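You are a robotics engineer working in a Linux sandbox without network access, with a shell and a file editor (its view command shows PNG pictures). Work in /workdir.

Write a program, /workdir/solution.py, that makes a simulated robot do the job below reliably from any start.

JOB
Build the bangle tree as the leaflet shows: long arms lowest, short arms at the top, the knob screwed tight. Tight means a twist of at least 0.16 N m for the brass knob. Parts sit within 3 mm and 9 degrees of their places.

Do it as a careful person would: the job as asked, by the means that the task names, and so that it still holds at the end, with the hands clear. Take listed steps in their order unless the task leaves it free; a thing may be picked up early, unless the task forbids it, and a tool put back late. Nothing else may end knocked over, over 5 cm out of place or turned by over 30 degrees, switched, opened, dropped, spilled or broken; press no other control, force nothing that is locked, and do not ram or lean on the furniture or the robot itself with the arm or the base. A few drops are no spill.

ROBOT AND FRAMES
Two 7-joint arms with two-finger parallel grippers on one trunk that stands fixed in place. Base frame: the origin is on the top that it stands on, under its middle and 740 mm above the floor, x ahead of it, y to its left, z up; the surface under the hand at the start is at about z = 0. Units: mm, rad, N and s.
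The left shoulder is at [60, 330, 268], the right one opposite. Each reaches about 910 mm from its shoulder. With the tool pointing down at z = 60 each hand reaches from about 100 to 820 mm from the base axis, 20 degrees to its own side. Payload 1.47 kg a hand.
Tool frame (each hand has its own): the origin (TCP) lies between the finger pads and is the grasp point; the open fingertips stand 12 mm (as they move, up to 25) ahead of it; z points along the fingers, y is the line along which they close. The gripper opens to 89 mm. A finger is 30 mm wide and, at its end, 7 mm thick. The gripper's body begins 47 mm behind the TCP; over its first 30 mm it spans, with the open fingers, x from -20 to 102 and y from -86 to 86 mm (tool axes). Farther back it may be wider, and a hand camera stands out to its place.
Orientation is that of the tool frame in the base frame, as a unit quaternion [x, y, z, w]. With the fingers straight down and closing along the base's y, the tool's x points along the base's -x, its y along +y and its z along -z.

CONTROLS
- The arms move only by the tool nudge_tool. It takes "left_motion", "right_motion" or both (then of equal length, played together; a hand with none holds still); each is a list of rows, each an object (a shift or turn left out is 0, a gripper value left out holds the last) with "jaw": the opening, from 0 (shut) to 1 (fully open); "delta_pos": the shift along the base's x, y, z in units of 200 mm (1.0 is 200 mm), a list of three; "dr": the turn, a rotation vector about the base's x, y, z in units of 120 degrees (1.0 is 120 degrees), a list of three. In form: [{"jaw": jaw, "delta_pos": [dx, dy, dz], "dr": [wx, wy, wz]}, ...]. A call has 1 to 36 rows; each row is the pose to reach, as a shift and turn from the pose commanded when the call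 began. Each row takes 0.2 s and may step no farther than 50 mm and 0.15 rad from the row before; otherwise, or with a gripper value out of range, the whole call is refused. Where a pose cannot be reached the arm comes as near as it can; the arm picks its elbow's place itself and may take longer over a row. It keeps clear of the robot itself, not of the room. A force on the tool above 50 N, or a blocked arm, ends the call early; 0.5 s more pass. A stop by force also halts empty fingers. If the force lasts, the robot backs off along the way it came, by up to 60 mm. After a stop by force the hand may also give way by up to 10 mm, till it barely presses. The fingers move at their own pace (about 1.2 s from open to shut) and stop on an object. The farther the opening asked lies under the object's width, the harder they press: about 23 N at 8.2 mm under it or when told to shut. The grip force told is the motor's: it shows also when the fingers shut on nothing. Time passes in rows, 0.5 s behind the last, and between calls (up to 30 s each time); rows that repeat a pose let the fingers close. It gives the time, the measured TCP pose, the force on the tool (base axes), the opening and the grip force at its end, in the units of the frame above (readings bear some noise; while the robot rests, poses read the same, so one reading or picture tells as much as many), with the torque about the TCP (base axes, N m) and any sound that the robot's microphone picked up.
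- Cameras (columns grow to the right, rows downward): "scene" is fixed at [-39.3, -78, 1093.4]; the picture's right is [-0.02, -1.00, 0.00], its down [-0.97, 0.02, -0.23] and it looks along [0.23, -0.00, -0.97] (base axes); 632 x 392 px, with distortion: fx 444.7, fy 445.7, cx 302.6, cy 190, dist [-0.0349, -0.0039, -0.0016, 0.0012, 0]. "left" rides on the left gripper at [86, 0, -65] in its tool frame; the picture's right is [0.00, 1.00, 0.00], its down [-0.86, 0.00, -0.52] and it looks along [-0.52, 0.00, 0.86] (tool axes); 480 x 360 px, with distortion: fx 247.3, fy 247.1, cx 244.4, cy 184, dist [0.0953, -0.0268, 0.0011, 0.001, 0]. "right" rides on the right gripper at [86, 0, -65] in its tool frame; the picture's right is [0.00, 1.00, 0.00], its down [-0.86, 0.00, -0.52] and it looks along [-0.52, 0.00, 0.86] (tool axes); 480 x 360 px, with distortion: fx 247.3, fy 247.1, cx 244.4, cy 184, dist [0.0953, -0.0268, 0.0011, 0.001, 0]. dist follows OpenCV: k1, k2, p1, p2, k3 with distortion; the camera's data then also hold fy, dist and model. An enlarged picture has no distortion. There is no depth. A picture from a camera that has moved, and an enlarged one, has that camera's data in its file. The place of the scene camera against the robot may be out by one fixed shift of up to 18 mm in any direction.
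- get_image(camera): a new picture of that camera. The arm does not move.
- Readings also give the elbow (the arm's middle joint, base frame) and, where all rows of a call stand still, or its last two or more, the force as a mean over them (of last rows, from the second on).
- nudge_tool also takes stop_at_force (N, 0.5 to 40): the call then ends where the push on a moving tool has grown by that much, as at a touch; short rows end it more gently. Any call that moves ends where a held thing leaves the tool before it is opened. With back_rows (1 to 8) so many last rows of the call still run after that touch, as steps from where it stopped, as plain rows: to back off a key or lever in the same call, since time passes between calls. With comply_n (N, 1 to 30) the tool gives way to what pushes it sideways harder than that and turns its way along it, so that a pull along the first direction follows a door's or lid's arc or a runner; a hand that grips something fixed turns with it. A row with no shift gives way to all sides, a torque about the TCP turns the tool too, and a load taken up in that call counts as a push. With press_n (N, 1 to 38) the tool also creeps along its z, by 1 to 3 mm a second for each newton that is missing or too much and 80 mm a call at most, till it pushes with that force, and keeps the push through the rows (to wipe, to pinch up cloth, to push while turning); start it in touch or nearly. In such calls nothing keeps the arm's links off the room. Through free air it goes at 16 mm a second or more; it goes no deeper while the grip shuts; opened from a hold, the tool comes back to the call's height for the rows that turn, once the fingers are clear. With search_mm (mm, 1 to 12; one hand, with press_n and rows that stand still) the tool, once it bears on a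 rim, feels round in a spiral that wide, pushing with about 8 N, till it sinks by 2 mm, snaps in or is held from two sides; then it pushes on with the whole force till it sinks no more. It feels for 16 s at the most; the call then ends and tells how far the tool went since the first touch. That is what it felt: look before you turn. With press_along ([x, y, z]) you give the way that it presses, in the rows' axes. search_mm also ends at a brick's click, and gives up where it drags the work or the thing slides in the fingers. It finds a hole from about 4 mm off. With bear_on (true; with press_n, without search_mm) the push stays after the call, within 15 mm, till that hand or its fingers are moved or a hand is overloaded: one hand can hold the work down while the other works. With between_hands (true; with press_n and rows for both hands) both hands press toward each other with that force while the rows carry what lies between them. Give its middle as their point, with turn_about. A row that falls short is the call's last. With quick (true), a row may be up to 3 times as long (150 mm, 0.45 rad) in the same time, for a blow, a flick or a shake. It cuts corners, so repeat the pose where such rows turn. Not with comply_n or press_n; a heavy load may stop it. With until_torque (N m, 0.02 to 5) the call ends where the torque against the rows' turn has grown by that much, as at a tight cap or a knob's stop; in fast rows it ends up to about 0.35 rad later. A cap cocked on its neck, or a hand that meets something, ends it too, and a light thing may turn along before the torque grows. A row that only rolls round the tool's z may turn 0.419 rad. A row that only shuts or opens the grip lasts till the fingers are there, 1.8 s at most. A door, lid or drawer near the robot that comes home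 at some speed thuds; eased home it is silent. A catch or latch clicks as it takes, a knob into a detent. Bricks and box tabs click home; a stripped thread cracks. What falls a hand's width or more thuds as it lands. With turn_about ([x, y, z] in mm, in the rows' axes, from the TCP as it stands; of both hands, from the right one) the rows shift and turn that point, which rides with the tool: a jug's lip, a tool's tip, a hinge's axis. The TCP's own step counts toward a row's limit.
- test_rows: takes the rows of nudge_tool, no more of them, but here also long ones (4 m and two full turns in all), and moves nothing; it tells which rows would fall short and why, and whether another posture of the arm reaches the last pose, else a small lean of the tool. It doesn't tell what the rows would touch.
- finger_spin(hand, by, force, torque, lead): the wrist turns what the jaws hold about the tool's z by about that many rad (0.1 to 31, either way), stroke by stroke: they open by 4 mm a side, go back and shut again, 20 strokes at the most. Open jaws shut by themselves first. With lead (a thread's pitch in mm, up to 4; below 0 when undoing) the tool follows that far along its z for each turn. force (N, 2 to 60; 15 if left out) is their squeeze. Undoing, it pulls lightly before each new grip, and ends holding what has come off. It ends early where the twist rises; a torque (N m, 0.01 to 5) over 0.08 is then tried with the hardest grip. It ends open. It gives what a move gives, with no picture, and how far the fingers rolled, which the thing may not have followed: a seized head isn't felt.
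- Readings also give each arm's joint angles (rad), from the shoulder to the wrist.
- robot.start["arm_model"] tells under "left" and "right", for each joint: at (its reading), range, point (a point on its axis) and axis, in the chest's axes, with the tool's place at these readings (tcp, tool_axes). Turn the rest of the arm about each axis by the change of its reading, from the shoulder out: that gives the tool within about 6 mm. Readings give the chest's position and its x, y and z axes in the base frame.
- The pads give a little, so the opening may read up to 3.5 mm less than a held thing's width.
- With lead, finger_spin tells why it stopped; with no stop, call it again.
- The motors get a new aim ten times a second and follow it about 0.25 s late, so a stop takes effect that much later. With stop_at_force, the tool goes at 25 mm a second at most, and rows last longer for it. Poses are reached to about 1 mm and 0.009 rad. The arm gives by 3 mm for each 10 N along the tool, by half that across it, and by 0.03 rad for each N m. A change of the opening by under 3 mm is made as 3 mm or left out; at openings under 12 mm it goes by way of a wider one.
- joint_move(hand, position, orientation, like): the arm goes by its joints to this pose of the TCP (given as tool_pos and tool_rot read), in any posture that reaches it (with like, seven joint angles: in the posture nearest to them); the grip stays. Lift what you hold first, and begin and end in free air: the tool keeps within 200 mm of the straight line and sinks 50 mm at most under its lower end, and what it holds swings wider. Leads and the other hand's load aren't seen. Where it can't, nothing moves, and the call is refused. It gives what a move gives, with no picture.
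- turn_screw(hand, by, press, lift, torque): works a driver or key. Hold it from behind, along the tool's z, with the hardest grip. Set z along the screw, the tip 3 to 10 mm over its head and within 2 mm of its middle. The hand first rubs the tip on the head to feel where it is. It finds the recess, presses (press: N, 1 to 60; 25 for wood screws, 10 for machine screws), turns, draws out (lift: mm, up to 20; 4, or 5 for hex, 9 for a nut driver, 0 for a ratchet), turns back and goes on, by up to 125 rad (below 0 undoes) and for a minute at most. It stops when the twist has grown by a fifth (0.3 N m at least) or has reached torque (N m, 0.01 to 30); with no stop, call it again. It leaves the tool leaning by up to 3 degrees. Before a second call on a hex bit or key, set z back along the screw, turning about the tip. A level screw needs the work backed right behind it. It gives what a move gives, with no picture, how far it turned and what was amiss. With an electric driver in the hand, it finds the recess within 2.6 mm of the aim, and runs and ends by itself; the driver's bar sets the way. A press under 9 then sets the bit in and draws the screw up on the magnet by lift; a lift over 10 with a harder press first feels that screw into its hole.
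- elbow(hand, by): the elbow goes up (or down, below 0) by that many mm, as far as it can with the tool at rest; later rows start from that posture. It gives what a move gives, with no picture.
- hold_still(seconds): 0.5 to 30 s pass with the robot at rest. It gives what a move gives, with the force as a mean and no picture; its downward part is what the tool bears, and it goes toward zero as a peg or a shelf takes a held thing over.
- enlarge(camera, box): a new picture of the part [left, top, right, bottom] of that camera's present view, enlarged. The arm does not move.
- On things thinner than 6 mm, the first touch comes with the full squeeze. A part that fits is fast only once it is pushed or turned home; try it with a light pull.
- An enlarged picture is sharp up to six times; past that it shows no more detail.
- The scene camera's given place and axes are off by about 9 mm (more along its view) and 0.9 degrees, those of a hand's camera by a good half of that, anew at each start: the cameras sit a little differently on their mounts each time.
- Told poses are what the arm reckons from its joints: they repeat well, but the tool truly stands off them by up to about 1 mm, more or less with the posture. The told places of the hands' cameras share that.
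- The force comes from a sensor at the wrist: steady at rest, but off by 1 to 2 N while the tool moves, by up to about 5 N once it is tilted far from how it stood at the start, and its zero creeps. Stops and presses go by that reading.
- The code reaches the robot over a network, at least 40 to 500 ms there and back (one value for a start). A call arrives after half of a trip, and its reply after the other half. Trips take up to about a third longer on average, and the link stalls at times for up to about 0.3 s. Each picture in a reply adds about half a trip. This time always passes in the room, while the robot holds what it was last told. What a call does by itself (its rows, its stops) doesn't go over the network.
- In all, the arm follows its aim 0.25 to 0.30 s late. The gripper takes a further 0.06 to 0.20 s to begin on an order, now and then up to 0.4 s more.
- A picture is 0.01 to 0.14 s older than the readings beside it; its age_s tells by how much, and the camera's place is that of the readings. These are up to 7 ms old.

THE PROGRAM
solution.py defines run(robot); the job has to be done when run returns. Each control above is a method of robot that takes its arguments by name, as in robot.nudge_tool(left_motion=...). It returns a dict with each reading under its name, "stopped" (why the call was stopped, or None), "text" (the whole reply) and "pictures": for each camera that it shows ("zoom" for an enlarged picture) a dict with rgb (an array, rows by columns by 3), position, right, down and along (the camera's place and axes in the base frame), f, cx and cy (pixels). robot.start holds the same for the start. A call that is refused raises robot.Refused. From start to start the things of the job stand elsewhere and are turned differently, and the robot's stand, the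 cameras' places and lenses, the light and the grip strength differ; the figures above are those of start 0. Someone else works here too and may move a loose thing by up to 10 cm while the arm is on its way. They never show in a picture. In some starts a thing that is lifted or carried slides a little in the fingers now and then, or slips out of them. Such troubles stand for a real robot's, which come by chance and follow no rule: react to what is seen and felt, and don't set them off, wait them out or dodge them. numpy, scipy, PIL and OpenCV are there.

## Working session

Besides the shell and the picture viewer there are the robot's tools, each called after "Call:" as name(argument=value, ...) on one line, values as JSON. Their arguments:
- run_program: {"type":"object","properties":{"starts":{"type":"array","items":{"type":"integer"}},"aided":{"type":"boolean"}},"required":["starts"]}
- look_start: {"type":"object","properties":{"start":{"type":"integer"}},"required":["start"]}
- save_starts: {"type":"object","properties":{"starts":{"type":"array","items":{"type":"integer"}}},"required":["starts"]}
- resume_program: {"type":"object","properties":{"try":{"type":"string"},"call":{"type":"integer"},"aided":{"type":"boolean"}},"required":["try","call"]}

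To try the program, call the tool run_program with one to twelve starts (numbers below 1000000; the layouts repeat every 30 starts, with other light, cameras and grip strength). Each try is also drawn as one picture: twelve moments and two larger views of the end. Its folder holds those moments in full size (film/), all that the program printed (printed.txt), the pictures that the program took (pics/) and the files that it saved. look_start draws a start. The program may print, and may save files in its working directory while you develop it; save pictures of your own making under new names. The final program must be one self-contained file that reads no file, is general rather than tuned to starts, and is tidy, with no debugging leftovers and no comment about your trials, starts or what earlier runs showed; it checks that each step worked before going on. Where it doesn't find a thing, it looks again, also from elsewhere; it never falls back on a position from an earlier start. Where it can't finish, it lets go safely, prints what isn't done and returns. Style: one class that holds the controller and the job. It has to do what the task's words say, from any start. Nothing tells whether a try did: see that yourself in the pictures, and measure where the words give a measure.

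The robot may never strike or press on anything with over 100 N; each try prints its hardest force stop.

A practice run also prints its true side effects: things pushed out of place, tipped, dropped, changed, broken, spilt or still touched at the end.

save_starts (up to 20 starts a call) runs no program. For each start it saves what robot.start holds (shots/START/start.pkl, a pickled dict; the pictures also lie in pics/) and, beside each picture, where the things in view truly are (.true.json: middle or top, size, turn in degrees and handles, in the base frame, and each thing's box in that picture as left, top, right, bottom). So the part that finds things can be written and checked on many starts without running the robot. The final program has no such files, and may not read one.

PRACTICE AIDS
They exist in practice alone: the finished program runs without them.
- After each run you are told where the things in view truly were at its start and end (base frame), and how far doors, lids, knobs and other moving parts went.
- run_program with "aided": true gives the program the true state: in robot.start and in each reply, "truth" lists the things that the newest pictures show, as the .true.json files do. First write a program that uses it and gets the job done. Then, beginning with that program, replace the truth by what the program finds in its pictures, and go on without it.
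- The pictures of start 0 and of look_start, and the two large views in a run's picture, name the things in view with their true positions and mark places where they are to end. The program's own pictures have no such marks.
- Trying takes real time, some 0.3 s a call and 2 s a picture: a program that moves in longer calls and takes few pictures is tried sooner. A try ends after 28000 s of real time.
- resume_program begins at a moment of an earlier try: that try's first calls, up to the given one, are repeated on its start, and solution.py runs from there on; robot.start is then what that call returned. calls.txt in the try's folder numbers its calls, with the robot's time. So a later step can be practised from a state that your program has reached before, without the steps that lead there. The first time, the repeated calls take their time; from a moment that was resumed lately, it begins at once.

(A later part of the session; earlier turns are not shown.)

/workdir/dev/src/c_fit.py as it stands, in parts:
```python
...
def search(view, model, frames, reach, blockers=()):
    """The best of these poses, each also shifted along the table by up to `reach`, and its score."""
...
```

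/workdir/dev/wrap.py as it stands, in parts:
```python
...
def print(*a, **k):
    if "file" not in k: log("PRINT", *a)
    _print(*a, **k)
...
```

```bash
cd /workdir && sed -n 441,883p dev/src/g_job.py
```

```text
            focus = model.corners
        else:
            model, target, blockers, focus = self.foot_model(), self.foot.frame, [], drum(10, POST_TOP - 70, POST_TOP)
        seat = self.placed(part) @ inv(part.grip)
        for side in (-55, 55):
            stop = shifted(seat, height * UP + seat[:3, 1] * side)
            if clearance(maps, self.skin_at(stop)):
                self.follow([stop])
                views.append(self.measure_load(carry(target, focus)))
        found = fit(views, model, target, (1, 1, 0.5, 0.001, 0.001, 0.01), blockers)
        if found.share < 0.5:
            raise RuntimeError("the tree isn't where it was")
        return found.frame @ inv(target) @ self.placed(part) @ inv(part.grip)

    def check_seat(self, view, part):
        """Whether the picture shows the part in its place on the tree; notes how a hub is turned."""
        about, frame, blockers = KINDS[part.kind], self.placed(part), self.tree_blockers(part)
        guesses = [frame]
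        if about.length:
            rim = pose((29 - SLOT_RADIUS - about.length / 2, 0, 0))
            guesses = [frame @ rim @ pose(pitch=droop) @ inv(rim) for droop in range(8)]
        guess, _ = search(view, about.shape, guesses, 1, blockers)
        seen = fit([view], about.shape, guess, (1, 1, 1, 0.01, 0.02, 0.05), blockers)
        if "hub" in part.kind and seen.share > 0.5:
            part.seat = pose(part.seat[:3, 3], heading((inv(self.foot.frame) @ seen.frame)[:, 0]))
        inner_end = (-about.length / 2, 0, 0)
        return seen.share > 0.5 and norm(carry(frame, inner_end) - carry(seen.frame, inner_end)) < 2.8

    def inspect_tree(self, slant):
        """Looks at the tree from aside, and notes where it stands. True if the newest part is in its place."""
        foot, model, newest = self.foot, self.foot_model(), self.built[-1]
        across = self.placed(newest)[:3, 0] if KINDS[newest.kind].length else None
        self.look_down_on(carry(foot.frame, (60 + newest.seat[2, 3] / 2) * UP), 230, slant, across)
        view = self.look(carry(foot.frame, np.r_[drum(80, 0, 16), drum(115, 60, 90), ring(75, POST_TOP + 17)]))
        frame, _ = search(view, model, [foot.frame], 12)
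        seen = fit([view], model, frame, (3, 3, 0.7, 0.001, 0.001, 0.002))
        if seen.share < 0.5:
            return False
        foot.frame = pose((*seen.frame[:2, 3], 0), heading(foot.frame[:, 0]))
        view.frame = shifted(view.frame, -seen.frame[2, 3] * UP)
        if KINDS[newest.kind].length:
            self.check_seat(view, self.hub())
        return self.check_seat(view, newest)

    # -------------------------------------------------------------- planning

    def penalty(self, hand, tool):
        near = [(bad, cost) for other, bad, cost in self.shunned if other == hand and norm(tool[:2, 3] - bad[:2, 3]) < 15]
        return sum(cost for bad, cost in near if gap(tool, bad)[1] < 0.2)

    def effort(self, hand, tool):
        return strain(hand, tool) + self.penalty(hand, tool)

    def rate(self, frames, choices, opening, maps):
        """The cost of the tool's pose with the fingers open that far, by the part's frame, the grasp and the hand."""
        points, known = tool_skin(round(opening)), {}

        def costs(tool):
            key = (tool.round(2) + 0.0).tobytes()
            if key not in known:
                efforts = [self.effort(hand, tool) for hand in BASES]
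                margin = min(efforts) < 100 and clearance(maps, carry(tool, points))
                known[key] = [effort + CROWDING[effort < 100 and margin and min(margin, clearance(maps, forearm_skin(hand, tool)))]
                              for hand, effort in zip(BASES, efforts)]
            return known[key]

        return np.array([[costs(frame @ grasp) for grasp in choices] for frame in frames]).reshape(-1, len(choices), len(BASES))

    def taking_costs(self, frames, ways, maps):
        return ways.costs + self.rate(frames, ways.taking, ways.width + GRASP_ROOM, maps)

    def plans(self, part, goals, purpose, extra=0.0):
        """Ways to bring the part to one of the goals, which may have extra costs."""
        ways, maps, hands = grasps(part.kind, purpose), self.obstacles(part), list(BASES)
        costs = self.taking_costs([part.frame], ways, maps)[0] + [1.5 * (hand != self.hand) for hand in hands]
        best = np.argsort(costs.min(1))[:None if purpose == "fit" else 30]
        costs = costs[best] + self.rate(goals, ways.holding[best], ways.width + RELEASE_ROOM, maps) + np.reshape(extra, (-1, 1, 1))
        return [Record(cost=costs[goal, way, hand], part=part, goal=goals[goal], taking=ways.taking[best[way]],
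                       holding=ways.holding[best[way]], width=ways.width, hand=hands[hand], purpose=purpose)
                for goal, way, hand in np.argwhere(costs < 100)]

    def spots(self, part):
        """Poses on the bare table, clear of everything and of the tree to come, where the part could be put down."""
        free = self.table & (self.heights(part) == 0) & (self.reserved == 0)
        margins = CELL * cv2.distanceTransform(free.astype(np.uint8), cv2.DIST_L2, 5)
        places = [np.array(place, float) for place in product(range(120, 600, 20), range(-900, 700, 20))]
        places = [place for place in places if 220 < base_distance(place) < 600 and margins[cells(place)] > 28]
        step, chosen, result = 45 if KINDS[part.kind].length else 90, [], []
        for place in sorted(places, key=lambda place: norm(place - self.foot.frame[:2, 3]) - 4 * min(margins[cells(place)], 80)):
            if len(chosen) < 25 and all(norm(place - other) > 65 for other in chosen):
                frames = [pose((*place, 0), heading(part.frame[:, 0]) + turn) for turn in range(0, 360, step)]
                frames = [frame for frame in frames if margins[cells(carry(frame, part_skin(part.kind)))].min() > 16]
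                chosen, result = chosen + [place] * bool(frames), result + frames
        return result

    def detours(self, part, giving):
        """Ways to put the part down where it is easier to take, given the costs at the tree by grasp and hand."""
        spots, maps = self.spots(part), grown(np.maximum(self.heights(part), self.reserved))
        ways = DETOUR + np.array([gap(spot, part.frame)[0] + gap(spot, self.foot.frame)[0] for spot in spots]) / 600
        fitting = ways + (self.taking_costs(spots, grasps(upright(part.kind), "fit"), maps) + giving).min((1, 2))
        if not KINDS[part.kind].side:
            return self.plans(part, spots, "move", fitting)
        righting = ways + self.taking_costs(spots, grasps(part.kind, "right"), maps).min((1, 2))
        return self.plans(part, spots, "right", fitting) + self.plans(part, spots, "move", righting + fitting.min(initial=100) + 6)

    def choose(self, plans, limit=100):
        """The best of the plans that the arms can carry out, or None. Poses out of reach are shunned."""
        tries = 0
        for plan in sorted(plans, key=lambda plan: plan.cost):
            take, give = plan.part.frame @ plan.taking, plan.goal @ plan.holding
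            if plan.cost > limit or tries > 25:
                break
            if self.penalty(plan.hand, take) + self.penalty(plan.hand, give) >= 100:
                continue
            self.use(plan.hand)
            over, above = shifted(take, 100 * UP), shifted(give, max(POST_TOP + 20 - plan.goal[2, 3], 40) * UP)
            if self.in_reach([over, take, over, above, give]):
                self.planned = [(plan.hand, take), (plan.hand, give)]
                return plan
            self.shun(give if self.in_reach([over, take]) else take)
            tries += 1
        return None

    def choose_site(self):
        """Where to build: where the foot stands if a hand gets all round it there, else the nearest such place.

        A foot that is moved anyway is also turned, so that no slot of the lowest hub faces the arm's base.
        """
        here = self.foot.frame[:2, 3]
        places = here + np.array(list(product(range(-300, 301, 10), repeat=2)), float)
        margins = CELL * cv2.distanceTransform((self.room == 0).astype(np.uint8), cv2.DIST_L2, 5)[cells(places)]
        radii = base_distance(places)
        lengths = norm(places - here, axis=1)
        costs = (np.maximum(0, 335 - radii) / 14) ** 2 + (np.maximum(0, radii - 480) / 30) ** 2 + (np.maximum(0, 175 - margins) / 16) ** 2
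        costs += lengths / 60 + 6 * (lengths > 0) + 100 * (places[:, 0] < 200)
        for share in np.linspace(0.3, 1, 8):
            stops = here + share * (places - here)
            costs += 100 * (lengths > 0) * (cv2.erode((self.table & (self.room == 0)).astype(np.uint8), disc(40))[cells(stops)] == 0)
        for part in self.loose:
            along = np.clip((places - here) @ (part.frame[:2, 3] - here) / np.maximum(lengths, 1) ** 2, 0, 1)
            size = norm(KINDS[part.kind].shape.corners[:, :2], axis=1).max()
            costs += 1.5 * (norm(here + along[:, None] * (places - here) - part.frame[:2, 3], axis=1) < 90 + size)
        site, turn = places[costs.argmin()], heading(self.foot.frame[:, 0])
        if lengths[costs.argmin()] > 0:
            turn += wrap(heading(min((site - base for base in BASES.values()), key=norm)) + 45 - turn, 90)
        return pose((*site, 0), turn)

    def in_the_way(self, part, way):
        """Whether the part lies on the foot's way or under the tree to come, or would be hard to take beside it."""
        points = carry(part.frame, part_skin(part.kind))
        if clearance(way, points) < 8 or part.kind != "dish" and clearance(grown(self.reserved), points) < 4:
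            return True
        ways, maps = grasps(upright(part.kind), "fit"), [grown(np.maximum(self.heights(part), more)) for more in (0, self.reserved)]
        now, later = (self.taking_costs([part.frame], ways, heights).min() for heights in maps)
        return part.kind != "dish" and later > min(now, 100) + 2.5

    # -------------------------------------------------------------- handling

    def holding(self):
        return abs(self.opening() - self.load.width) < 4

    def take(self, plan):
        """Grips the part. False if it lies otherwise than planned for."""
        part, righting = plan.part, plan.purpose == "right"
        self.set_jaws(plan.width + GRASP_ROOM)
        self.travel(shifted(part.frame @ plan.taking, 55 * UP))
        if not self.measure(part):
            return False
        goal = levelled(part.frame) @ plan.taking
        self.follow([shifted(goal, 35 * UP)])
        if not self.lower(shifted(goal, 3 * righting * UP), 6, 5):
            self.shun(goal)
            raise RuntimeError(f"the fingers met something at the {part.kind}")
        if righting:
            self.lower(shifted(goal, -2 * UP), 3, 1)
        self.set_jaws(0)
        self.forget(part)
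        part.width = self.opening()
        if not -4.6 < part.width - plan.width < (10 if KINDS[part.kind].length and plan.purpose == "move" else 2.5):
            self.set_jaws(max(part.width, plan.width) + RELEASE_ROOM)
            raise RuntimeError(f"the fingers missed the {part.kind}")
        error = to_vector(inv(self.tool()) @ part.frame @ plan.taking)
        part.grip = from_vector(error * (1, 0, 1, 0, 1, 0)) @ inv(plan.holding)
        self.load = part
        if part is not self.foot:
            self.draw_out()
        if righting:
            part.kind = upright(part.kind)
        return True

    def draw_out(self):
        """Draws the held part out from under the tree's arms, if it lies there."""
        points = carry(self.load.frame, part_skin(self.load.kind))
        tree = stamp([piece for part in self.built[2:] for piece in pieces(part.kind, self.placed(part))])
        if clearance(grown(tree), points) < 4:
            points = (points - self.foot.frame[:3, 3]) * (1, 1, 0)
            outward, raised = points.mean(0) / norm(points.mean(0)), shifted(self.aim(), 14 * UP)
            self.follow([raised], [shifted(raised, (TREE_RADIUS - (points @ outward).min()) * outward)])

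    def release(self):
        self.set_jaws(max(self.load.width, KINDS[self.load.kind].width) + RELEASE_ROOM)
        self.load = None
        self.rise(30)

    def set_down(self, place, height=20.0):
        """Puts the held part on the table, feeling its way down from that height."""
        part = self.load
        goal = levelled(place) @ inv(part.grip)
        self.travel(shifted(goal, height * UP))
        if height <= 20 or self.lower(shifted(goal, 20 * UP), 4, 5):
            self.lower(shifted(goal, -2 * UP), 4, 2)
        if self.tool()[2, 3] > goal[2, 3] + 14:
            self.shun(goal)
            raise RuntimeError(f"the {part.kind} met something on the table")
        part.frame = levelled(self.tool() @ part.grip)
        self.loose.append(part)
        self.release()

    def put_back(self):
        """Puts the held part down where it came from, or else at a free spot; the tree may stand anywhere."""
        part, maps, height = self.load, self.obstacles(), POST_TOP + 15
        places, grasp = [levelled(part.frame), *self.spots(part)], shifted(inv(part.grip), 6 * UP)
        costs = self.rate(places, [grasp], part.width + RELEASE_ROOM, maps)[:, 0, list(BASES).index(self.hand)]
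        costs[0] += -2 if clearance(maps, carry(places[0], part_skin(part.kind))) else 100
        for index in np.argsort(costs)[:15]:
            if costs[index] < 90 and self.in_reach([shifted(places[index] @ grasp, height * UP), places[index] @ grasp]):
                return self.set_down(places[index], height)
        self.shunned = []
        self.park()
        raise RuntimeError(f"there is no place to put the {part.kind} down")

    def move_foot(self, site):
        """Carries the foot by its post, just clear of the table."""
        plan = self.choose(self.plans(self.foot, [site @ pose(yaw=turn) for turn in (0, -12, 12)], "move", (0, 1, 1)))
        if not plan:
            raise RuntimeError("no way was found to move the foot")
        if self.take(plan):
            try:
                self.follow([shifted(self.aim(), 10 * UP)], [shifted(plan.goal @ inv(self.foot.grip), 10 * UP)])
            finally:
                self.lower(shifted(self.aim(), -13 * UP), 6, 1)
                self.foot.frame = levelled(self.tool() @ self.foot.grip)
                self.release()
            self.measure_foot()

    def prepare_site(self):
        """Clears the place where the tree is to stand and, if the foot has to be moved there, its way."""
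        site = self.choose_site() if len(self.built) < 3 else self.foot.frame
        moving = bool(gap(site, self.foot.frame)[0] > 5)
        way = stamp([np.r_[carry(site, drum(76, 0, 50)), carry(self.foot.frame, drum(76, 0, 50))]] * moving)
        tree = [piece for kind, seat in [("foot", np.eye(4)), *TREE] for piece in pieces(kind, site @ seat)]
        self.reserved = np.maximum(way, stamp(tree + [carry(site, drum(118, 0, 90))] * moving))
        giving = [strain(hand, tool_pose((*site[:2, 3], 150), heading(site[:2, 3] - base))) for hand, base in BASES.items()]
        for _ in self.loose[:]:
            parts = [part for part in self.loose if self.in_the_way(part, grown(way))]
            plan = next(filter(None, (self.choose(self.detours(part, giving)) for part in parts)), None)
            if not plan:
                break
            if self.take(plan):
                self.set_down(plan.goal)
        if moving:
            if any(clearance(grown(way), carry(part.frame, part_skin(part.kind))) < 4 for part in self.loose):
                raise RuntimeError("the foot's way can't be cleared")
            self.move_foot(site)
        self.site_ready = gap(site, self.foot.frame)[0] < 10

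    def press_down(self, height, stride):
        """Goes down to that height, and after each touch gives way to what pushes sideways. True if it got there."""
        rest = self.force()
        for _ in range(3):
            if self.lower(shifted(self.aim(), (height - self.aim()[2, 3]) * UP), 3, stride):
                return True
            if not self.holding():
                break
            push = (self.force() - rest) * (1, 1, 0)
            self.play([shifted(self.aim(), 0.6 * push / max(norm(push), 1) + UP)])
            stride = min(stride, 2)
        return False

    def sink(self, level, depth):
        """Lowers the held part by about that depth, to where the tool is at that level. True if it gets there."""
        part, length = self.load, KINDS[self.load.kind].length
        bottom = THREAD_DEPTH * (part.kind == "knob")
        stages = [(depth - 20, 1.2), (4, 5)] if depth > 30 else [(bottom + 3, 1.2)]
        if all(self.press_down(level + height, stride) for height, stride in stages):
            if self.lower(shifted(self.aim(), (-4.5 if length else -8) * UP), 4, 1) and not length:
                raise RuntimeError(f"nothing bears the {part.kind}")
        if self.holding() and self.tool()[2, 3] > level + bottom + (3 if length or bottom else 5):
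            return False
        if self.holding() and length:
            self.measure_load()
            if carry(self.tool() @ part.grip, (-length / 2, 0, 0))[2] > part.seat[2, 3] + 6:
                raise RuntimeError(f"the {part.kind} has turned in the fingers")
            self.check_tree()
        return True

    def insert(self):
        """Lowers the held part over the post or into its slot; where it sticks, tries again a little to the side."""
        part, length = self.load, KINDS[self.load.kind].length
        depth = SLOT_DEPTH if length else POST_TOP - part.seat[2, 3]
        hover = depth + (22 if length else 14)
        seat = self.placed(part) @ inv(part.grip)
        self.travel(shifted(seat, max(hover, POST_TOP + 14 - part.seat[2, 3]) * UP))
        if length:
            self.check_tree()
            self.follow([shifted(seat, hover * UP)])
        for probes in PROBES:
            seat = self.sight(hover)
            self.follow([shifted(seat, (hover - 4) * UP)])
            for along, across in probes:
                start = shifted(seat, along * np.cross(seat[:3, 1], UP) + across * seat[:3, 1])
                self.follow([shifted(start, (depth + 5) * UP)])
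                self.follow([shifted(start, (depth + 1.5) * UP)])
                if self.sink(seat[2, 3], depth):
                    return
                self.rise(seat[2, 3] + depth + 5 - self.aim()[2, 3])
            self.rise(hover - depth - 5)
        raise RuntimeError(f"the {part.kind} doesn't go into its place")

    def screw_down(self):
        """Spins the knob down its thread. True once it is tight."""
        for _ in range(7):
            self.call("finger_spin", hand=self.hand, by=31, force=20, torque=KNOB_TORQUE, lead=1.0)
            self.aims[self.hand] = self.tool()
            if "torque asked" in (self.reply["stopped"] or ""):
                return True
        return False

    def take_back(self, part):
        """Grips a part that was let go on the tree, if it is still there."""
        goal = shifted(self.placed(part) @ inv(part.grip), UP)
        self.set_jaws(part.width + RELEASE_ROOM)
        self.travel(shifted(goal, 30 * UP))
        self.lower(goal, 4, 4)
        self.set_jaws(0)
        self.load = part

    # -------------------------------------------------------------- the job

    def is_seated(self):
        """Whether the newest part is seen in its place, from one of several sides."""
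        for slant in (39, 15, 28):
            if self.inspect_tree(slant):
                return True
            if slant == 15:
                self.find_foot()
        return False

    def add(self, kind, seat):
        """Does one step of the leaflet, or first moves its part to where that can be done."""
        parts = [part for part in self.loose if upright(part.kind) == kind]
        if not parts:
            raise RuntimeError(f"no {kind} is to be seen")
        seats = [seat @ pose(yaw=yaw) for yaw in range(0, 360, 90 if "hub" in kind else 15)]
        if KINDS[kind].length:
            seats = [self.hub().seat @ slot for slot in slots(kind)]
            seats = [seat for seat in seats if all(gap(seat, part.seat)[0] > 20 for part in self.built)]
        goals = [self.foot.frame @ seat for seat in seats]
        plans = [plan for part in parts if part.kind == kind for plan in self.plans(part, goals, "fit")]
        plan = self.choose(plans, 7)
        if not plan:
            giving = self.rate(goals, grasps(kind, "fit").holding, KINDS[kind].width + RELEASE_ROOM, self.obstacles()).min(0)
            if kind == "long arm" and giving.min() >= 100:
                return self.move_foot(self.foot.frame @ pose(yaw=45))
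            plan = self.choose(plans + [plan for part in parts for plan in self.detours(part, giving)])
        if not plan:
            self.shunned = []
            self.park()
            raise RuntimeError(f"no way was found to bring a {kind} to its place")
        if self.take(plan):
            if plan.purpose == "fit":
                self.fit_part(plan.part, inv(self.foot.frame) @ plan.goal)
            else:
                self.set_down(plan.goal)

    def fit_part(self, part, seat):
        """Puts the held part into its seat, screws it down if it is the knob, and checks the result."""
        part.seat = seat
        self.insert()
        self.tight = part.kind == "knob" and self.holding() and self.screw_down()
        self.release()
        self.built.append(part)
        if not self.is_seated():
            self.built.pop()
            if part.kind != "knob":
                self.take_back(part)
            raise RuntimeError(f"the {part.kind} isn't in its place")
        self.tries = 0

    def empty_hand(self):
        self.climb(270)
        if self.load and self.holding():
            self.put_back()
        self.load = None
        self.set_jaws(14)

    def recover(self):
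        """After a setback gets the hand free and empty, and looks at what has changed."""
        place = self.tool()[:3, 3]
        self.shunned += [(hand, tool, 1.5) for hand, tool in self.planned]
        self.planned = []
        self.empty_hand()
        if self.foot:
            self.find_foot()
            self.find_parts(place)

    def advance(self):
        if not self.foot:
            self.survey()
            if self.missing():
                self.find_parts(self.foot.frame[:3, 3])
        elif not self.site_ready:
            self.prepare_site()
        else:
            self.add(*TREE[len(self.built)])

    def build(self):
        troubled = False
        while len(self.built) < len(TREE) and self.tries < 14:
            self.tries += 1
            try:
                if troubled:
                    self.recover()
                troubled = False
                self.advance()
            except RuntimeError as setback:
                print("Setback:", setback)
                troubled = True
        self.finish()

    def finish(self):
        """Lets go of what is held, clears the hands and tells what isn't done."""
        for step in (self.empty_hand, self.empty_hand, self.park):
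            with suppress(RuntimeError):
                step()
        if len(self.built) < len(TREE):
            print("Not done; not on the tree:", ", ".join(kind for kind, _ in TREE[len(self.built):]))
        else:
            print("The tree is built and its knob is tight." if self.tight else "Not done: the knob isn't tight.")


def run(robot):
    TreeBuilder(robot).build()
```

```bash
cd /workdir && cat dev/wrap.py; cat dev/job_right.py; cat dev/s.sh dev/l.sh; cat dev/sim.py; ls runs | tail -30
```

```text
# ======== practice wrapper
import gzip, pickle, time, traceback, os
np.set_printoptions(precision=2, suppress=True, linewidth=200)
LOG = open("log.txt", "w")
def log(*a):
    print(*a, file=LOG, flush=True)
_print = print
def print(*a, **k):
    if "file" not in k: log("PRINT", *a)
    _print(*a, **k)
def brief(T):
    e = Rotation.from_matrix(T[:3, :3]).as_euler("ZYX", degrees=True)
    return "[%.1f %.1f %.1f|%.1f %.1f %.1f]" % (*T[:3, 3], *e)
def delta(a, b):
    v = to_vector(inv(a) @ b); return "(%.2f %.2f %.2f|%.2f %.2f %.2f)" % (*v[:3], *np.degrees(v[3:]))
def overlay(view, model, T, blockers):
    if not hasattr(view, "im"): view.im = np.ascontiguousarray(view.rgb[:, :, ::-1]).copy()
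    P, N = visible_edges(view, model, T, blockers)
    if len(P) < 2: return
    uv, z = project(view, P); o, w = edge_offsets(view, P, N, 1.0)
    for u, oo, ww in zip(uv, o, w):
        c = (0, 255, 0) if ww > 0.2 and abs(oo) < max(1, 0.2 * view.f / z.mean()) else (0, 0, 255)
        cv2.circle(view.im, tuple(int(round(x * 16)) for x in u), 12, c, -1, cv2.LINE_AA, 4)
    cv2.imwrite("v%03d.jpg" % view.number, view.im)
_fit = fit
QUIET = [0]
def fit(views, model, frame, spread, blockers=(), width=1.5):
    r = _fit(views, model, frame, spread, blockers, width)
    if not QUIET[0]:
        name = [k for k in KINDS if KINDS[k].shape.points is model.points]
        log("      fit", [getattr(v, "number", -1) for v in views], name[:1], "share %.2f n %d" % (r.share, r.count), delta(frame, r.frame), brief(r.frame))
        for v in views:
            if hasattr(v, "number"): overlay(v, model, r.frame, blockers)
    return r
def _quiet(f):
    def g(*a, **k):
        QUIET[0] += 1
        try: return f(*a, **k)
        finally: QUIET[0] -= 1
    return g
spot, calibrate, recognise = _quiet(spot), _quiet(calibrate), _quiet(recognise)
class Dev(TreeBuilder):
    shots = 0; calls = 0
    def call(self, control, **a):
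        super().call(control, **a); r = self.reply; h = self.hand
        if control == "hold_still": return
        n = len(a.get(h + "_motion", []))
        extra = "|".join(l for l in r["text"].split("\n") if l and not l.startswith(("left_", "right_", "chest", "time_s", "left joints", "right joints"))).split("; the commanded pose")[0]
        log("    t%.1f" % r["time_s"], h[0], control[:5], n, brief(self.tool()), "F", np.round(r[h + "_contact_force"], 1), "o", r[h + "_opening"], "j3 %.1f j7 %.1f e %.0f" % (r[h + "_joint angles"][2], r[h + "_joint angles"][6], r[h + "_elbow"][2]), extra[:300])
    def play(self, poses, **o):
        ok = super().play(poses, **o)
        g = self.tool()[:3, 3] - poses[-1][:3, 3]
        if 0: log("        off", g, "%.2f deg" % np.degrees(gap(self.tool(), poses[-1])[1]))
        return ok
    def look(self, corners=None):
        v = super().look(corners); self.shots += 1; v.number = self.shots
        self.kept.append({k: getattr(v, k) for k in ("rgb", "f", "centre", "frame", "hand", "blockers", "number")})
        return v
    kept = []
    def reaches(self, poses):
        ok = super().reaches(poses)
        if not ok: log("    not in reach", self.hand[0], len(poses), brief(poses[-1]), " ".join(self.robot.last["text"].split())[:330])
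        return ok
    def choose(self, plans, *a):
        p = super().choose(plans, *a)
        if p: log("  plan", p.part.kind, p.hand, p.purpose, "cost %.1f" % p.cost, "take", brief(p.part.frame @ p.taking), "give", brief(p.goal @ p.holding))
        return p
    def choose_site(self):
        s = super().choose_site(); log("  site", brief(s), "from", brief(self.foot.frame)); return s
    def advance(self):
        save_state(self); log("STEP", len(self.built), TREE[len(self.built)][0] if self.site_ready else "-", "t", self.reply["time_s"], "call", self.robot.n); return super().advance()
    def survey(self):
        t = time.process_time(); super().survey()
        log("survey cpu %.0f" % (time.process_time() - t), {h: to_vector(m) * [1, 1, 1, 57.3, 57.3, 57.3] for h, m in self.mounts.items()})
        for p in (self.foot, *self.loose): log("  ", p.kind, brief(p.frame), "%.2f" % p.merit)
        if self.missing(): print("missing", self.missing())
        pickle.dump(dict(room=self.room.astype(np.float16), table=self.table, parts=[(p.kind, p.frame) for p in (self.foot, *self.loose)], mounts=self.mounts, n=self.shots - 2), open("survey.pkl", "wb"))
class Proxy:
    def __init__(self, robot): self.r = robot; self.n = 0; self.wall = {}; self.start = robot.start; self.Refused = robot.Refused
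    def __getattr__(self, name):
        def f(**k):
            t = time.time(); self.n += 1
            try:
                self.last = getattr(self.r, name)(**k); return self.last
            finally:
                w = self.wall.setdefault(name, [0, 0.0]); w[0] += 1; w[1] = round(w[1] + time.time() - t, 1)
        return f
def save_state(d):
    os.makedirs("states", exist_ok=True)
    S = {k: v for k, v in vars(d).items() if k not in ("robot", "kept", "insist")}
    S["room"] = d.room.astype(np.float16); S["reserved"] = d.reserved.astype(np.float16); S["lenses"] = {h: {**l, "rgb": np.zeros(l["rgb"].shape[:2] + (0,))} for h, l in d.lenses.items()}; S["reply"] = {k: v for k, v in d.reply.items() if k != "pictures"}
    pickle.dump(S, gzip.open("states/%d.pkl" % d.robot.n, "wb", 1))
RESUME = None
def run(robot):
    robot = Proxy(robot)
    if RESUME:
        d = Dev.__new__(Dev); vars(d).update(pickle.load(gzip.open("/workdir/runs/%s/states/%d.pkl" % RESUME, "rb")))
        d.robot = robot; d.room = d.room.astype(np.float32); d.reserved = d.reserved.astype(np.float32); robot.n = RESUME[1]
    else:
        d = Dev(robot)
    t = time.time()
    try:
        JOB(d)
    except Exception:
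        log(traceback.format_exc()[-700:]); print(traceback.format_exc().strip().split("\n")[-1][:200])
    pickle.dump(d.kept, open("views.pkl", "wb"))
    log("wall", round(time.time() - t), "cpu", round(time.process_time()), robot.wall)
def JOB(d):
    d.build()
def JOB(d):
    d.advance()
    def fallen(): return [p for p in d.loose if KINDS[p.kind].side]
    def attempt(f):
        try: f()
        except RuntimeError as e: print("Setback:", e); d.recover()
    def rolled():
        near = min([p for p in d.loose if KINDS[p.kind].length], key=lambda p: base_distance(p.frame[:2, 3]))
        if base_distance(near.frame[:2, 3]) < 130:
            log("STEP rolled", near.kind, brief(near.frame))
            plan = d.choose(d.detours(near, 0))
            if d.take(plan) or d.take(d.choose(d.detours(near, 0))):
                d.look(); d.set_down(plan.goal); d.recover()
                print("rolled:", [(p.kind, int(gap(p.frame, plan.goal)[0])) for p in d.loose if gap(p.frame, plan.goal)[0] < 40])
    attempt(rolled)
    def topple(name, side):
        log("STEP topple", name)
        part = min([p for p in d.loose if p.kind == name], key=lambda p: abs(base_distance(p.frame[:2, 3]) - 400))
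        plan = d.choose([p for p in d.plans(part, d.spots(part), "move") if p.taking[2, 2] < -0.99])
        if not d.take(plan): return
        goal = plan.goal @ pose((0, 0, 12)) @ pose(roll=48 * side) @ inv(part.grip)
        d.travel(shifted(goal, 20 * UP)); d.follow([goal]); d.set_jaws(24); d.load = None; d.rise(40)
        d.recover(); print("toppled:", [(p.kind, brief(p.frame)) for p in fallen()])
    def right():
        part = fallen()[0]; log("STEP right", part.kind)
        plan = d.choose(d.detours(part, 0))
        if not plan: raise RuntimeError("no plan")
        if d.take(plan):
            d.rise(30); d.look(); d.set_down(plan.goal); d.recover()
            print(plan.purpose, "->", [(p.kind, int(gap(p.frame, plan.goal)[0])) for p in d.loose if gap(p.frame, plan.goal)[0] < 40])
    for name, side in (("long arm", 1), ("short arm", -1), ("medium arm", -1)):
        attempt(lambda: topple(name, side))
        for _ in range(3):
            if fallen(): attempt(right)
#!/bin/bash
# s.sh run start : one line per step
f=$(printf "/workdir/runs/%03d_start%s/log.txt" $1 $2)
awk '/^STEP/{if(l)print l; l=$0; nr=0; sub(/^STEP /,"",l); sub(/ call /," c",l)} /^  plan/{s=$0; sub(/ take.*/,"",s); sub(/^  plan /,"",s); gsub(/cost /,"",s); l=l" |"s} /not in reach/{nr++; if(nr%5==1) l=l" ?"} /STOP|stopped in row/{l=l" s"} /^PRINT/{s=$0; sub(/PRINT (Setback: )?/,"",s); l=l" !!"s} END{print l}' $f | cut -c1-${W:-170}
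#!/bin/bash
# l.sh run start [from-pattern] [lines]
f=$(printf "/workdir/runs/%03d_start%s/log.txt" $1 $2)
grep -v "^        off" $f | sed -n "/${3:-^STEP}/,\$p" | sed 's/ \+/ /g; s/stopped in row/STOP/; s/([a-z]* hand): the force on the tool changed.*//; s/-0\.0\b/0/g; s/\b0\.0\b/0/g; s/0\.00/0/g; s/nudge //' | cut -c1-${W:-175} | head -${4:-100}
# offline dry run of the planning on surveyed layouts
exec(open('/workdir/dev/lib.py').read())
def br(T):
    e=Rotation.from_matrix(T[:3,:3]).as_euler('ZYX',degrees=True); return "[%.0f %.0f %.0f|%.0f %.0f %.0f]"%(*T[:3,3],*e)
class Dry(TreeBuilder):
    def use(self,h): self.hand=h
    def in_reach(self,s): return True
    def take(self,plan):
        self.out.append('%s%s%s:%.1f'%(plan.hand[0],{'fit':'','move':'>','right':'^'}[plan.purpose],''.join(w[0] for w in plan.part.kind.split()) if ' ' in plan.part.kind else plan.part.kind[:2],plan.cost))
        if VERB: print('  ',self.out[-1],br(plan.part.frame@plan.taking),br(plan.goal@plan.holding))
        plan.part.grip=inv(plan.holding); self.forget(plan.part); self.load=plan.part; self.plan=plan; plan.part.kind=upright(plan.part.kind) if plan.purpose=='right' else plan.part.kind; return True
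    def set_down(self,place,h=0): self.load.frame=place; self.loose.append(self.load); self.load=None
    def insert(self): pass
    def holding(self): return True
    def screw_down(self): return True
    def release(self): self.load=None
    def inspect_tree(self,s): return True
    def follow(self,*a): pass
    def lower(self,*a): pass
    def aim(self): return np.eye(4)
    def tool(self): return self.plan.goal@self.plan.holding
    def measure_foot(self): self.out.append('FOOT'+br(self.foot.frame))
    def park(self): pass
    def recover(self): raise SystemError
    def finish(self): pass
VERB='-v' in sys.argv
ims=[]
for a in sys.argv[1:]:
    if a=='-v': continue
    n,s=map(int,a.split(':')); o=offline(n,s); b=Dry.__new__(Dry); vars(b).update(vars(o)); b.out=[]; t=time.process_time()
    m0=showmap(b.room,b.table,[b.foot,*b.loose])
    try:
        b.prepare_site(); m1=showmap(b.room,b.table,[b.foot,*b.loose]); ims+=[m0,m1]; b.build()
    except (SystemError,RuntimeError) as e: print('FAIL',e)
    print(s,len(b.built),'cpu %.0f'%(time.process_time()-t),' '.join(b.out))
if ims: tile([cv2.resize(i,None,fx=.6,fy=.6,interpolation=cv2.INTER_AREA) for i in ims],4 if len(ims)>2 else 2,'/workdir/pics/a.png')
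015_start0
016_start0
017_start0
018_start0
019_start0
020_start0
020_start2
021_start0
022_start13
022_start16
022_start3
022_start4
022_start8
022_start9
023_start0
023_start16
023_start2
023_start9
024_start13
024_start16
024_start2
024_start29
024_start3
024_start4
024_start8
024_start9
025_start29
025_start3
025_start9
026_start9
```

```bash
cd /workdir && cat dev/job_probe.py; python3 - <<'E'
import pickle
P=pickle.load(open('/workdir/runs/026_start9/probe.pkl','rb'))
print(type(P),len(P))
it=list(P.items()) if isinstance(P,dict) else P
for x in it[:3]+it[40:42]: print(str(x)[:700])
E
```

```text
def JOB(d):
    import re
    d.use("left"); d.set_jaws(22); d.use("right"); d.set_jaws(22); d.park()
    d.travel(d.station(380, 10, 300, 0))
    out = []
    def code(goal):
        back = shifted(goal, 90 * UP - 40 * goal[:3, 2])
        ok = TreeBuilder.in_reach.__get__(Record(hand=d.hand, aim=d.aim, reaches=lambda p: TreeBuilder.reaches(d, p)))([back, goal])
        t = " ".join(d.robot.last["text"].split())
        out.append((goal, ok, t))
        return "o" if ok else "+" if "another posture" in t else "."
    WHICH = int(abs(d.robot.start["left_tool_pos"][0]) * 10) % 1
    for bearing, tdir in ((90, 30), (90, 60), (30, 30), (-60, -60)):
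        for cam, tilts in ((0, (0, 20, 42)), (180, (0, 20, 40, 55, 66)), (90, (20, 35, 48)), (-90, (35, 48))):
            for tilt in tilts:
                row = ""
                for r in (60, 75, 90, 105, 120, 135, 150):
                    tip = carry(pose((*BASES["right"], 15), bearing), (r, 0, 0))
                    goal = pose(tip, tdir, tilt) @ tool_pose((0, 0, 0), cam) @ pose(-24 * UP)
                    row += code(goal)
                log("bearing", bearing, "dir", tdir, "cam", cam, "tilt", tilt, row)
    pickle.dump(out, open("probe.pkl", "wb"))
<class 'list'> 364
(array([[ 8.66025404e-01,  5.00000000e-01,  6.12323400e-17,
         6.00000000e+01],
       [ 5.00000000e-01, -8.66025404e-01, -1.06057524e-16,
        -2.70000000e+02],
       [ 0.00000000e+00,  1.22464680e-16, -1.00000000e+00,
         3.90000000e+01],
       [ 0.00000000e+00,  0.00000000e+00,  0.00000000e+00,
         1.00000000e+00]]), False, "right hand would fall short: row 4, 5 (row 4: the arm would meet the robot's body; short by 76.0 mm and 0.07 rad; no clear posture reaches the last pose from here)")
(array([[ 8.66025404e-01,  5.00000000e-01,  6.12323400e-17,
         6.00000000e+01],
       [ 5.00000000e-01, -8.66025404e-01, -1.06057524e-16,
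        -2.55000000e+02],
       [ 0.00000000e+00,  1.22464680e-16, -1.00000000e+00,
         3.90000000e+01],
       [ 0.00000000e+00,  0.00000000e+00,  0.00000000e+00,
         1.00000000e+00]]), False, "right hand would fall short: row 4, 5 (row 4: the arm would meet the robot's body; short by 57.0 mm and 0.052 rad; no clear posture reaches the last pose from here)")
(array([[ 8.66025404e-01,  5.00000000e-01,  6.12323400e-17,
         6.00000000e+01],
       [ 5.00000000e-01, -8.66025404e-01, -1.06057524e-16,
        -2.40000000e+02],
       [ 0.00000000e+00,  1.22464680e-16, -1.00000000e+00,
         3.90000000e+01],
       [ 0.00000000e+00,  0.00000000e+00,  0.00000000e+00,
         1.00000000e+00]]), False, "right hand would fall short: row 4, 5 (row 4: the arm would meet the robot's body; short by 50.0 mm and 0.052 rad; no clear posture reaches the last pose from here)")
(array([[-6.63413948e-01, -5.00000000e-01, -5.56670399e-01,
         7.33600896e+01],
       [-3.83022222e-01,  8.66025404e-01, -3.21393805e-01,
        -1.87286549e+02],
       [ 6.42787610e-01,  4.28501843e-17, -7.66044443e-01,
         3.33850666e+01],
       [ 0.00000000e+00,  0.00000000e+00,  0.00000000e+00,
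         1.00000000e+00]]), False, "right hand would fall short: row 3, 4 (row 3: the arm would meet the robot's body; short by 3.0 mm and 0.14 rad; another posture of the arm reaches the last pose)")
(array([[-6.63413948e-01, -5.00000000e-01, -5.56670399e-01,
         7.33600896e+01],
       [-3.83022222e-01,  8.66025404e-01, -3.21393805e-01,
        -1.72286549e+02],
       [ 6.42787610e-01,  4.28501843e-17, -7.66044443e-01,
         3.33850666e+01],
       [ 0.00000000e+00,  0.00000000e+00,  0.00000000e+00,
         1.00000000e+00]]), True, 'every row is in reach')
```

```bash
cd /workdir && python3 - <<'E'
import pickle,re
P=pickle.load(open('/workdir/runs/026_start9/probe.pkl','rb'))
i=0
for bearing, tdir in ((90, 30), (90, 60), (30, 30), (-60, -60)):
    for cam, tilts in ((0, (0, 20, 42)), (180, (0, 20, 40, 55, 66)), (90, (20, 35, 48)), (-90, (35, 48))):
        for tilt in tilts:
            row=[]
            for r in (60, 75, 90, 105, 120, 135, 150):
                g,ok,t=P[i]; i+=1
                if ok: row.append('  ok  '); continue
                m=re.search(r'short by ([\d.]+) mm and ([\d.]+)',t)
                row.append('%s%s%3.0f '%('+' if 'another posture' in t else '.','B' if 'body' in t else 'L' if 'limit' in t else '?',float(m.group(1))))
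            if bearing!=-60: print(bearing,tdir,'cam%4d'%cam,'tilt',tilt,''.join(row))
print(set(re.sub(r'[\d.]+','#',t.split('(')[1].split(';')[0]) for g,ok,t in P if not ok))
E
```

```text
90 30 cam   0 tilt 0 .B 76 .B 57 .B 50 .B 25 .B127 +B 98 +? 44 
90 30 cam   0 tilt 20 .B 34 .B 11 .B 28 .B 12   ok    ok    ok  
90 30 cam   0 tilt 42 .B  9 .B 77   ok    ok    ok    ok    ok  
90 30 cam 180 tilt 0 .B 71 .B 56 .B 48 .B 38 .B 33 +B 30 +B 28 
90 30 cam 180 tilt 20 .B 56 .B 34 .B 30 .B 25 +B 23 +B 20 +B  9 
90 30 cam 180 tilt 40 .B 17 .B 10 +B  7 +B 11 +B  4 +B  3   ok  
90 30 cam 180 tilt 55 .B 13 .B  3 +B  3 +B  3   ok    ok    ok  
90 30 cam 180 tilt 66 .?  9 .?  9   ok    ok    ok    ok    ok  
90 30 cam  90 tilt 20 .B 27 .B  7 .? 17   ok    ok    ok    ok  
90 30 cam  90 tilt 35 .B 23 .B 91   ok    ok    ok    ok    ok  
90 30 cam  90 tilt 48 .B  4 .B 70   ok    ok    ok    ok    ok  
90 30 cam -90 tilt 35 .B 24 .B 90   ok    ok    ok    ok    ok  
90 30 cam -90 tilt 48 .B  8 .B 70   ok    ok    ok    ok    ok  
90 60 cam   0 tilt 0 .B 75 .B 66 .B 48 .B 23 .B108 +? 66 +? 44 
90 60 cam   0 tilt 20 .B 29 .B 88   ok    ok    ok    ok    ok  
90 60 cam   0 tilt 42 .B 95 .B 64   ok    ok    ok    ok    ok  
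90 60 cam 180 tilt 0 .B 75 .B 54 .B 44 .B 33 .B 25 .B 22 .B 19 
90 60 cam 180 tilt 20 .B 48 .B 25 .B 20 .B 17 .B  7 +B  2 +B112 
90 60 cam 180 tilt 40 .B 17 .B124 +B 11 +B  7   ok    ok    ok  
90 60 cam 180 tilt 55 .B 84 .B 96 +B 83   ok    ok    ok    ok  
90 60 cam 180 tilt 66 .B102 +B 97 +? 94 +? 90   ok    ok    ok  
90 60 cam  90 tilt 20 .B 30 .B  9 .B 76   ok    ok    ok    ok  
90 60 cam  90 tilt 35 .B  6 .B 70   ok    ok    ok    ok    ok  
90 60 cam  90 tilt 48 .B 83 .B 52   ok    ok    ok    ok    ok  
90 60 cam -90 tilt 35 .B125 .B 70   ok    ok    ok    ok    ok  
90 60 cam -90 tilt 48 .B 83 .B 52   ok    ok    ok    ok    ok  
30 30 cam   0 tilt 0 .B 76 .B 55 .B 44 .B 22 .B 11 +? 66 +? 44 
30 30 cam   0 tilt 20 .B 22 .B 91 .B 70   ok    ok    ok    ok  
30 30 cam   0 tilt 42 .B101 .B 72 +B 20   ok    ok    ok    ok  
30 30 cam 180 tilt 0 .B 85 .B 73 .B 63 .B 52 .B 44 .B 35 .B 27 
30 30 cam 180 tilt 20 .B 49 .B 38 .B 30 .B 15 .B116   ok    ok  
30 30 cam 180 tilt 40 .B107 .B 72 +B 22   ok    ok    ok    ok  
30 30 cam 180 tilt 55 .B 80 .B 61   ok    ok    ok    ok    ok  
30 30 cam 180 tilt 66 .B 77 .B 45   ok    ok    ok    ok    ok  
30 30 cam  90 tilt 20 .B 23 .B  7 .B112 .B  8   ok    ok    ok  
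30 30 cam  90 tilt 35 .B  4 .B 73 .B 47   ok    ok    ok    ok  
30 30 cam  90 tilt 48 .B 92 .B 69 .B 19   ok    ok    ok    ok  
30 30 cam -90 tilt 35 .B 10 .B 73 .B 47   ok    ok    ok    ok  
30 30 cam -90 tilt 48 .B 92 .B 69 .B 19   ok    ok    ok    ok  
{'row #: joint # at its end ', 'row #: joint #, # at its end ', "row #: the arm would meet the robot's body"}
```

```bash
cd /workdir && ls shots | tr '\n' ' '; python3 - <<'E'
import pickle
for s in (3,9,29,16):
    S=pickle.load(open('/workdir/shots/%d/start.pkl'%s,'rb'))
    print(s,S['left_tool_pos'],S['right_tool_pos'])
E
head -c 600 runs/026_start9/calls.txt; grep -n "medium" runs/026_start9/log.txt runs/025_start9/log.txt | head; cat dev/lib.py | head -60
```

```text
0 1 10 11 12 13 14 15 16 17 18 19 2 20 21 22 23 24 25 26 27 28 29 3 4 5 6 7 8 9 3 [462.2, -21.3, 349.0] [68.0, -730.1, 342.3]
9 [462.3, -17.8, 252.1] [549.7, -330.4, 252.3]
29 [430.3, 391.8, 292.0] [562.6, -49.6, 269.0]
16 [439.9, 144.2, 254.4] [549.6, -330.3, 254.3]
1 0.2 s test_rows
2 2.6 s nudge_tool
3 7.5 s joint_move
4 9.4 s nudge_tool
5 9.6 s test_rows
6 12.0 s nudge_tool
7 15.8 s joint_move
8 17.7 s nudge_tool
9 17.9 s test_rows
10 22.8 s nudge_tool
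11 22.9 s test_rows
12 23.0 s test_rows
13 23.1 s test_rows
14 23.2 s test_rows
15 23.3 s test_rows
16 23.5 s test_rows
17 23.6 s test_rows
18 23.7 s test_rows
19 23.8 s test_rows
20 23.9 s test_rows
21 24.0 s test_rows
22 24.1 s test_rows
23 24.2 s test_rows
24 24.4 s test_rows
25 24.5 s test_rows
26 24.6 s test_rows
27 24.7 s test_rows
28 24.8 s test_rows
29 24.9 s test_rows
30 25.0 s test_rows
31 25.1runs/025_start9/log.txt:37:   medium arm [453.4 18.0 0.0|15.3 0.0 0.0] 2.01
runs/025_start9/log.txt:38:   medium arm [376.1 41.8 0.0|74.5 0.0 0.0] 2.01
runs/025_start9/log.txt:39:   medium arm [91.9 -213.2 0.0|3.2 0.0 0.0] 0.83
runs/025_start9/log.txt:40:   medium arm [62.2 -254.3 0.0|-179.4 0.0 0.0] 0.74
runs/025_start9/log.txt:45:STEP rolled medium arm [62.2 -254.3 0.0|-179.4 0.0 0.0]
import glob,pickle,json,sys,time
sys.path.insert(0,'/workdir/dev')
for _f in sorted(glob.glob('/workdir/dev/src/*.py')): exec(compile(open(_f).read(),_f,'exec'))
np.set_printoptions(precision=2,suppress=True,linewidth=170)
def camT(p):
    T=np.eye(4); M=np.c_[p['right'],p['down'],p['along']]; u,_,v=np.linalg.svd(M); T[:3,:3]=u@v; T[:3,3]=p['position']; return T
def mkview(p,X=np.eye(4)):
    return Record(rgb=p['rgb'],f=p['f'],centre=np.array([p['cx'],p['cy']]),frame=camT(p)@X,told=camT(p),fields={},blockers=[])
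def toolT(p,q):
    T=np.eye(4); T[:3,:3]=Rotation.from_quat(q).as_matrix(); T[:3,3]=p; return T
def draw(view,items,k=1,txt=None,blockers=()):
    im=cv2.resize(np.ascontiguousarray(view.rgb[:,:,::-1]),None,fx=k,fy=k,interpolation=cv2.INTER_CUBIC)
    for model,T in items:
        P,N=visible_edges(view,model,T,blockers)
        if not len(P): continue
        uv,z=project(view,P); o,w=edge_offsets(view,P,N,1.0)
        for u,oo,ww in zip(uv,o,w):
            c=(0,255,0) if ww>0.2 and abs(oo)<max(1,0.2*view.f/z.mean()) else (0,0,255)
            cv2.circle(im,tuple(int(round(((x+0.5)*k-0.5)*16)) for x in u),16,c,-1,cv2.LINE_AA,4)
    if txt: cv2.putText(im,txt,(4,16),0,0.5,(0,255,255),1,cv2.LINE_AA)
    return im
def tile(ims,cols,out):
    H=max(i.shape[0] for i in ims); W=max(i.shape[1] for i in ims); T=[]
    for i in ims:
        c=np.zeros((H,W,3),np.uint8); c[:i.shape[0],:i.shape[1]]=i; T.append(c)
    while len(T)%cols: T.append(np.zeros_like(T[0]))
    cv2.imwrite(out,np.vstack([np.hstack(T[i:i+cols]) for i in range(0,len(T),cols)]))
def loadviews(n,s,fix=True):
    run=f'/workdir/runs/{n:03d}_start{s}'; V={k['number']:Record(**k,fields={}) for k in pickle.load(open(run+'/views.pkl','rb'))}
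    S=pickle.load(open(run+'/survey.pkl','rb'))
    if fix:
        for i,v in V.items():
            if i<=S.get('n',9): v.frame=v.frame@S['mounts'][v.hand]
    return V,S
def offline(n,s):
    S=pickle.load(open(f'/workdir/runs/{n:03d}_start{s}/survey.pkl','rb'))
    b=TreeBuilder(Record(start={'pictures':{'left':None,'right':None}})); b.hand='right'
    b.room=S['room'].astype(np.float32); b.room[b.room==330]=0; b.room=np.maximum(b.room,stamp(ROBOT)); b.table=S['table']; P=[Record(kind=k,frame=f) for k,f in S['parts']]; b.foot=P[0]; b.loose=P[1:]
    return b
def showmap(H,table,parts):
    im=cv2.applyColorMap((np.sqrt(H/300).clip(0,1)*255).astype(np.uint8),cv2.COLORMAP_JET); im[H==0]=90; im[(table>0)&(H==0)]=255
    S=stamp([carry(p.frame,c) for p in parts for c in KINDS[p.kind].shape.pieces]); im[S>0]=(0,0,0)
    return np.ascontiguousarray(im[::-1,::-1][60:500,150:950])
import gzip
def loadstate(n,s,c):
    b=TreeBuilder.__new__(TreeBuilder); vars(b).update(pickle.load(gzip.open(f'/workdir/runs/{n:03d}_start{s}/states/{c}.pkl','rb')))
    b.room=b.room.astype(np.float32); b.reserved=b.reserved.astype(np.float32); return b
def br(T):
    e=Rotation.from_matrix(T[:3,:3]).as_euler('ZYX',degrees=True); return "[%.1f %.1f %.1f|%.1f %.1f %.1f]"%(*T[:3,3],*e)
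```

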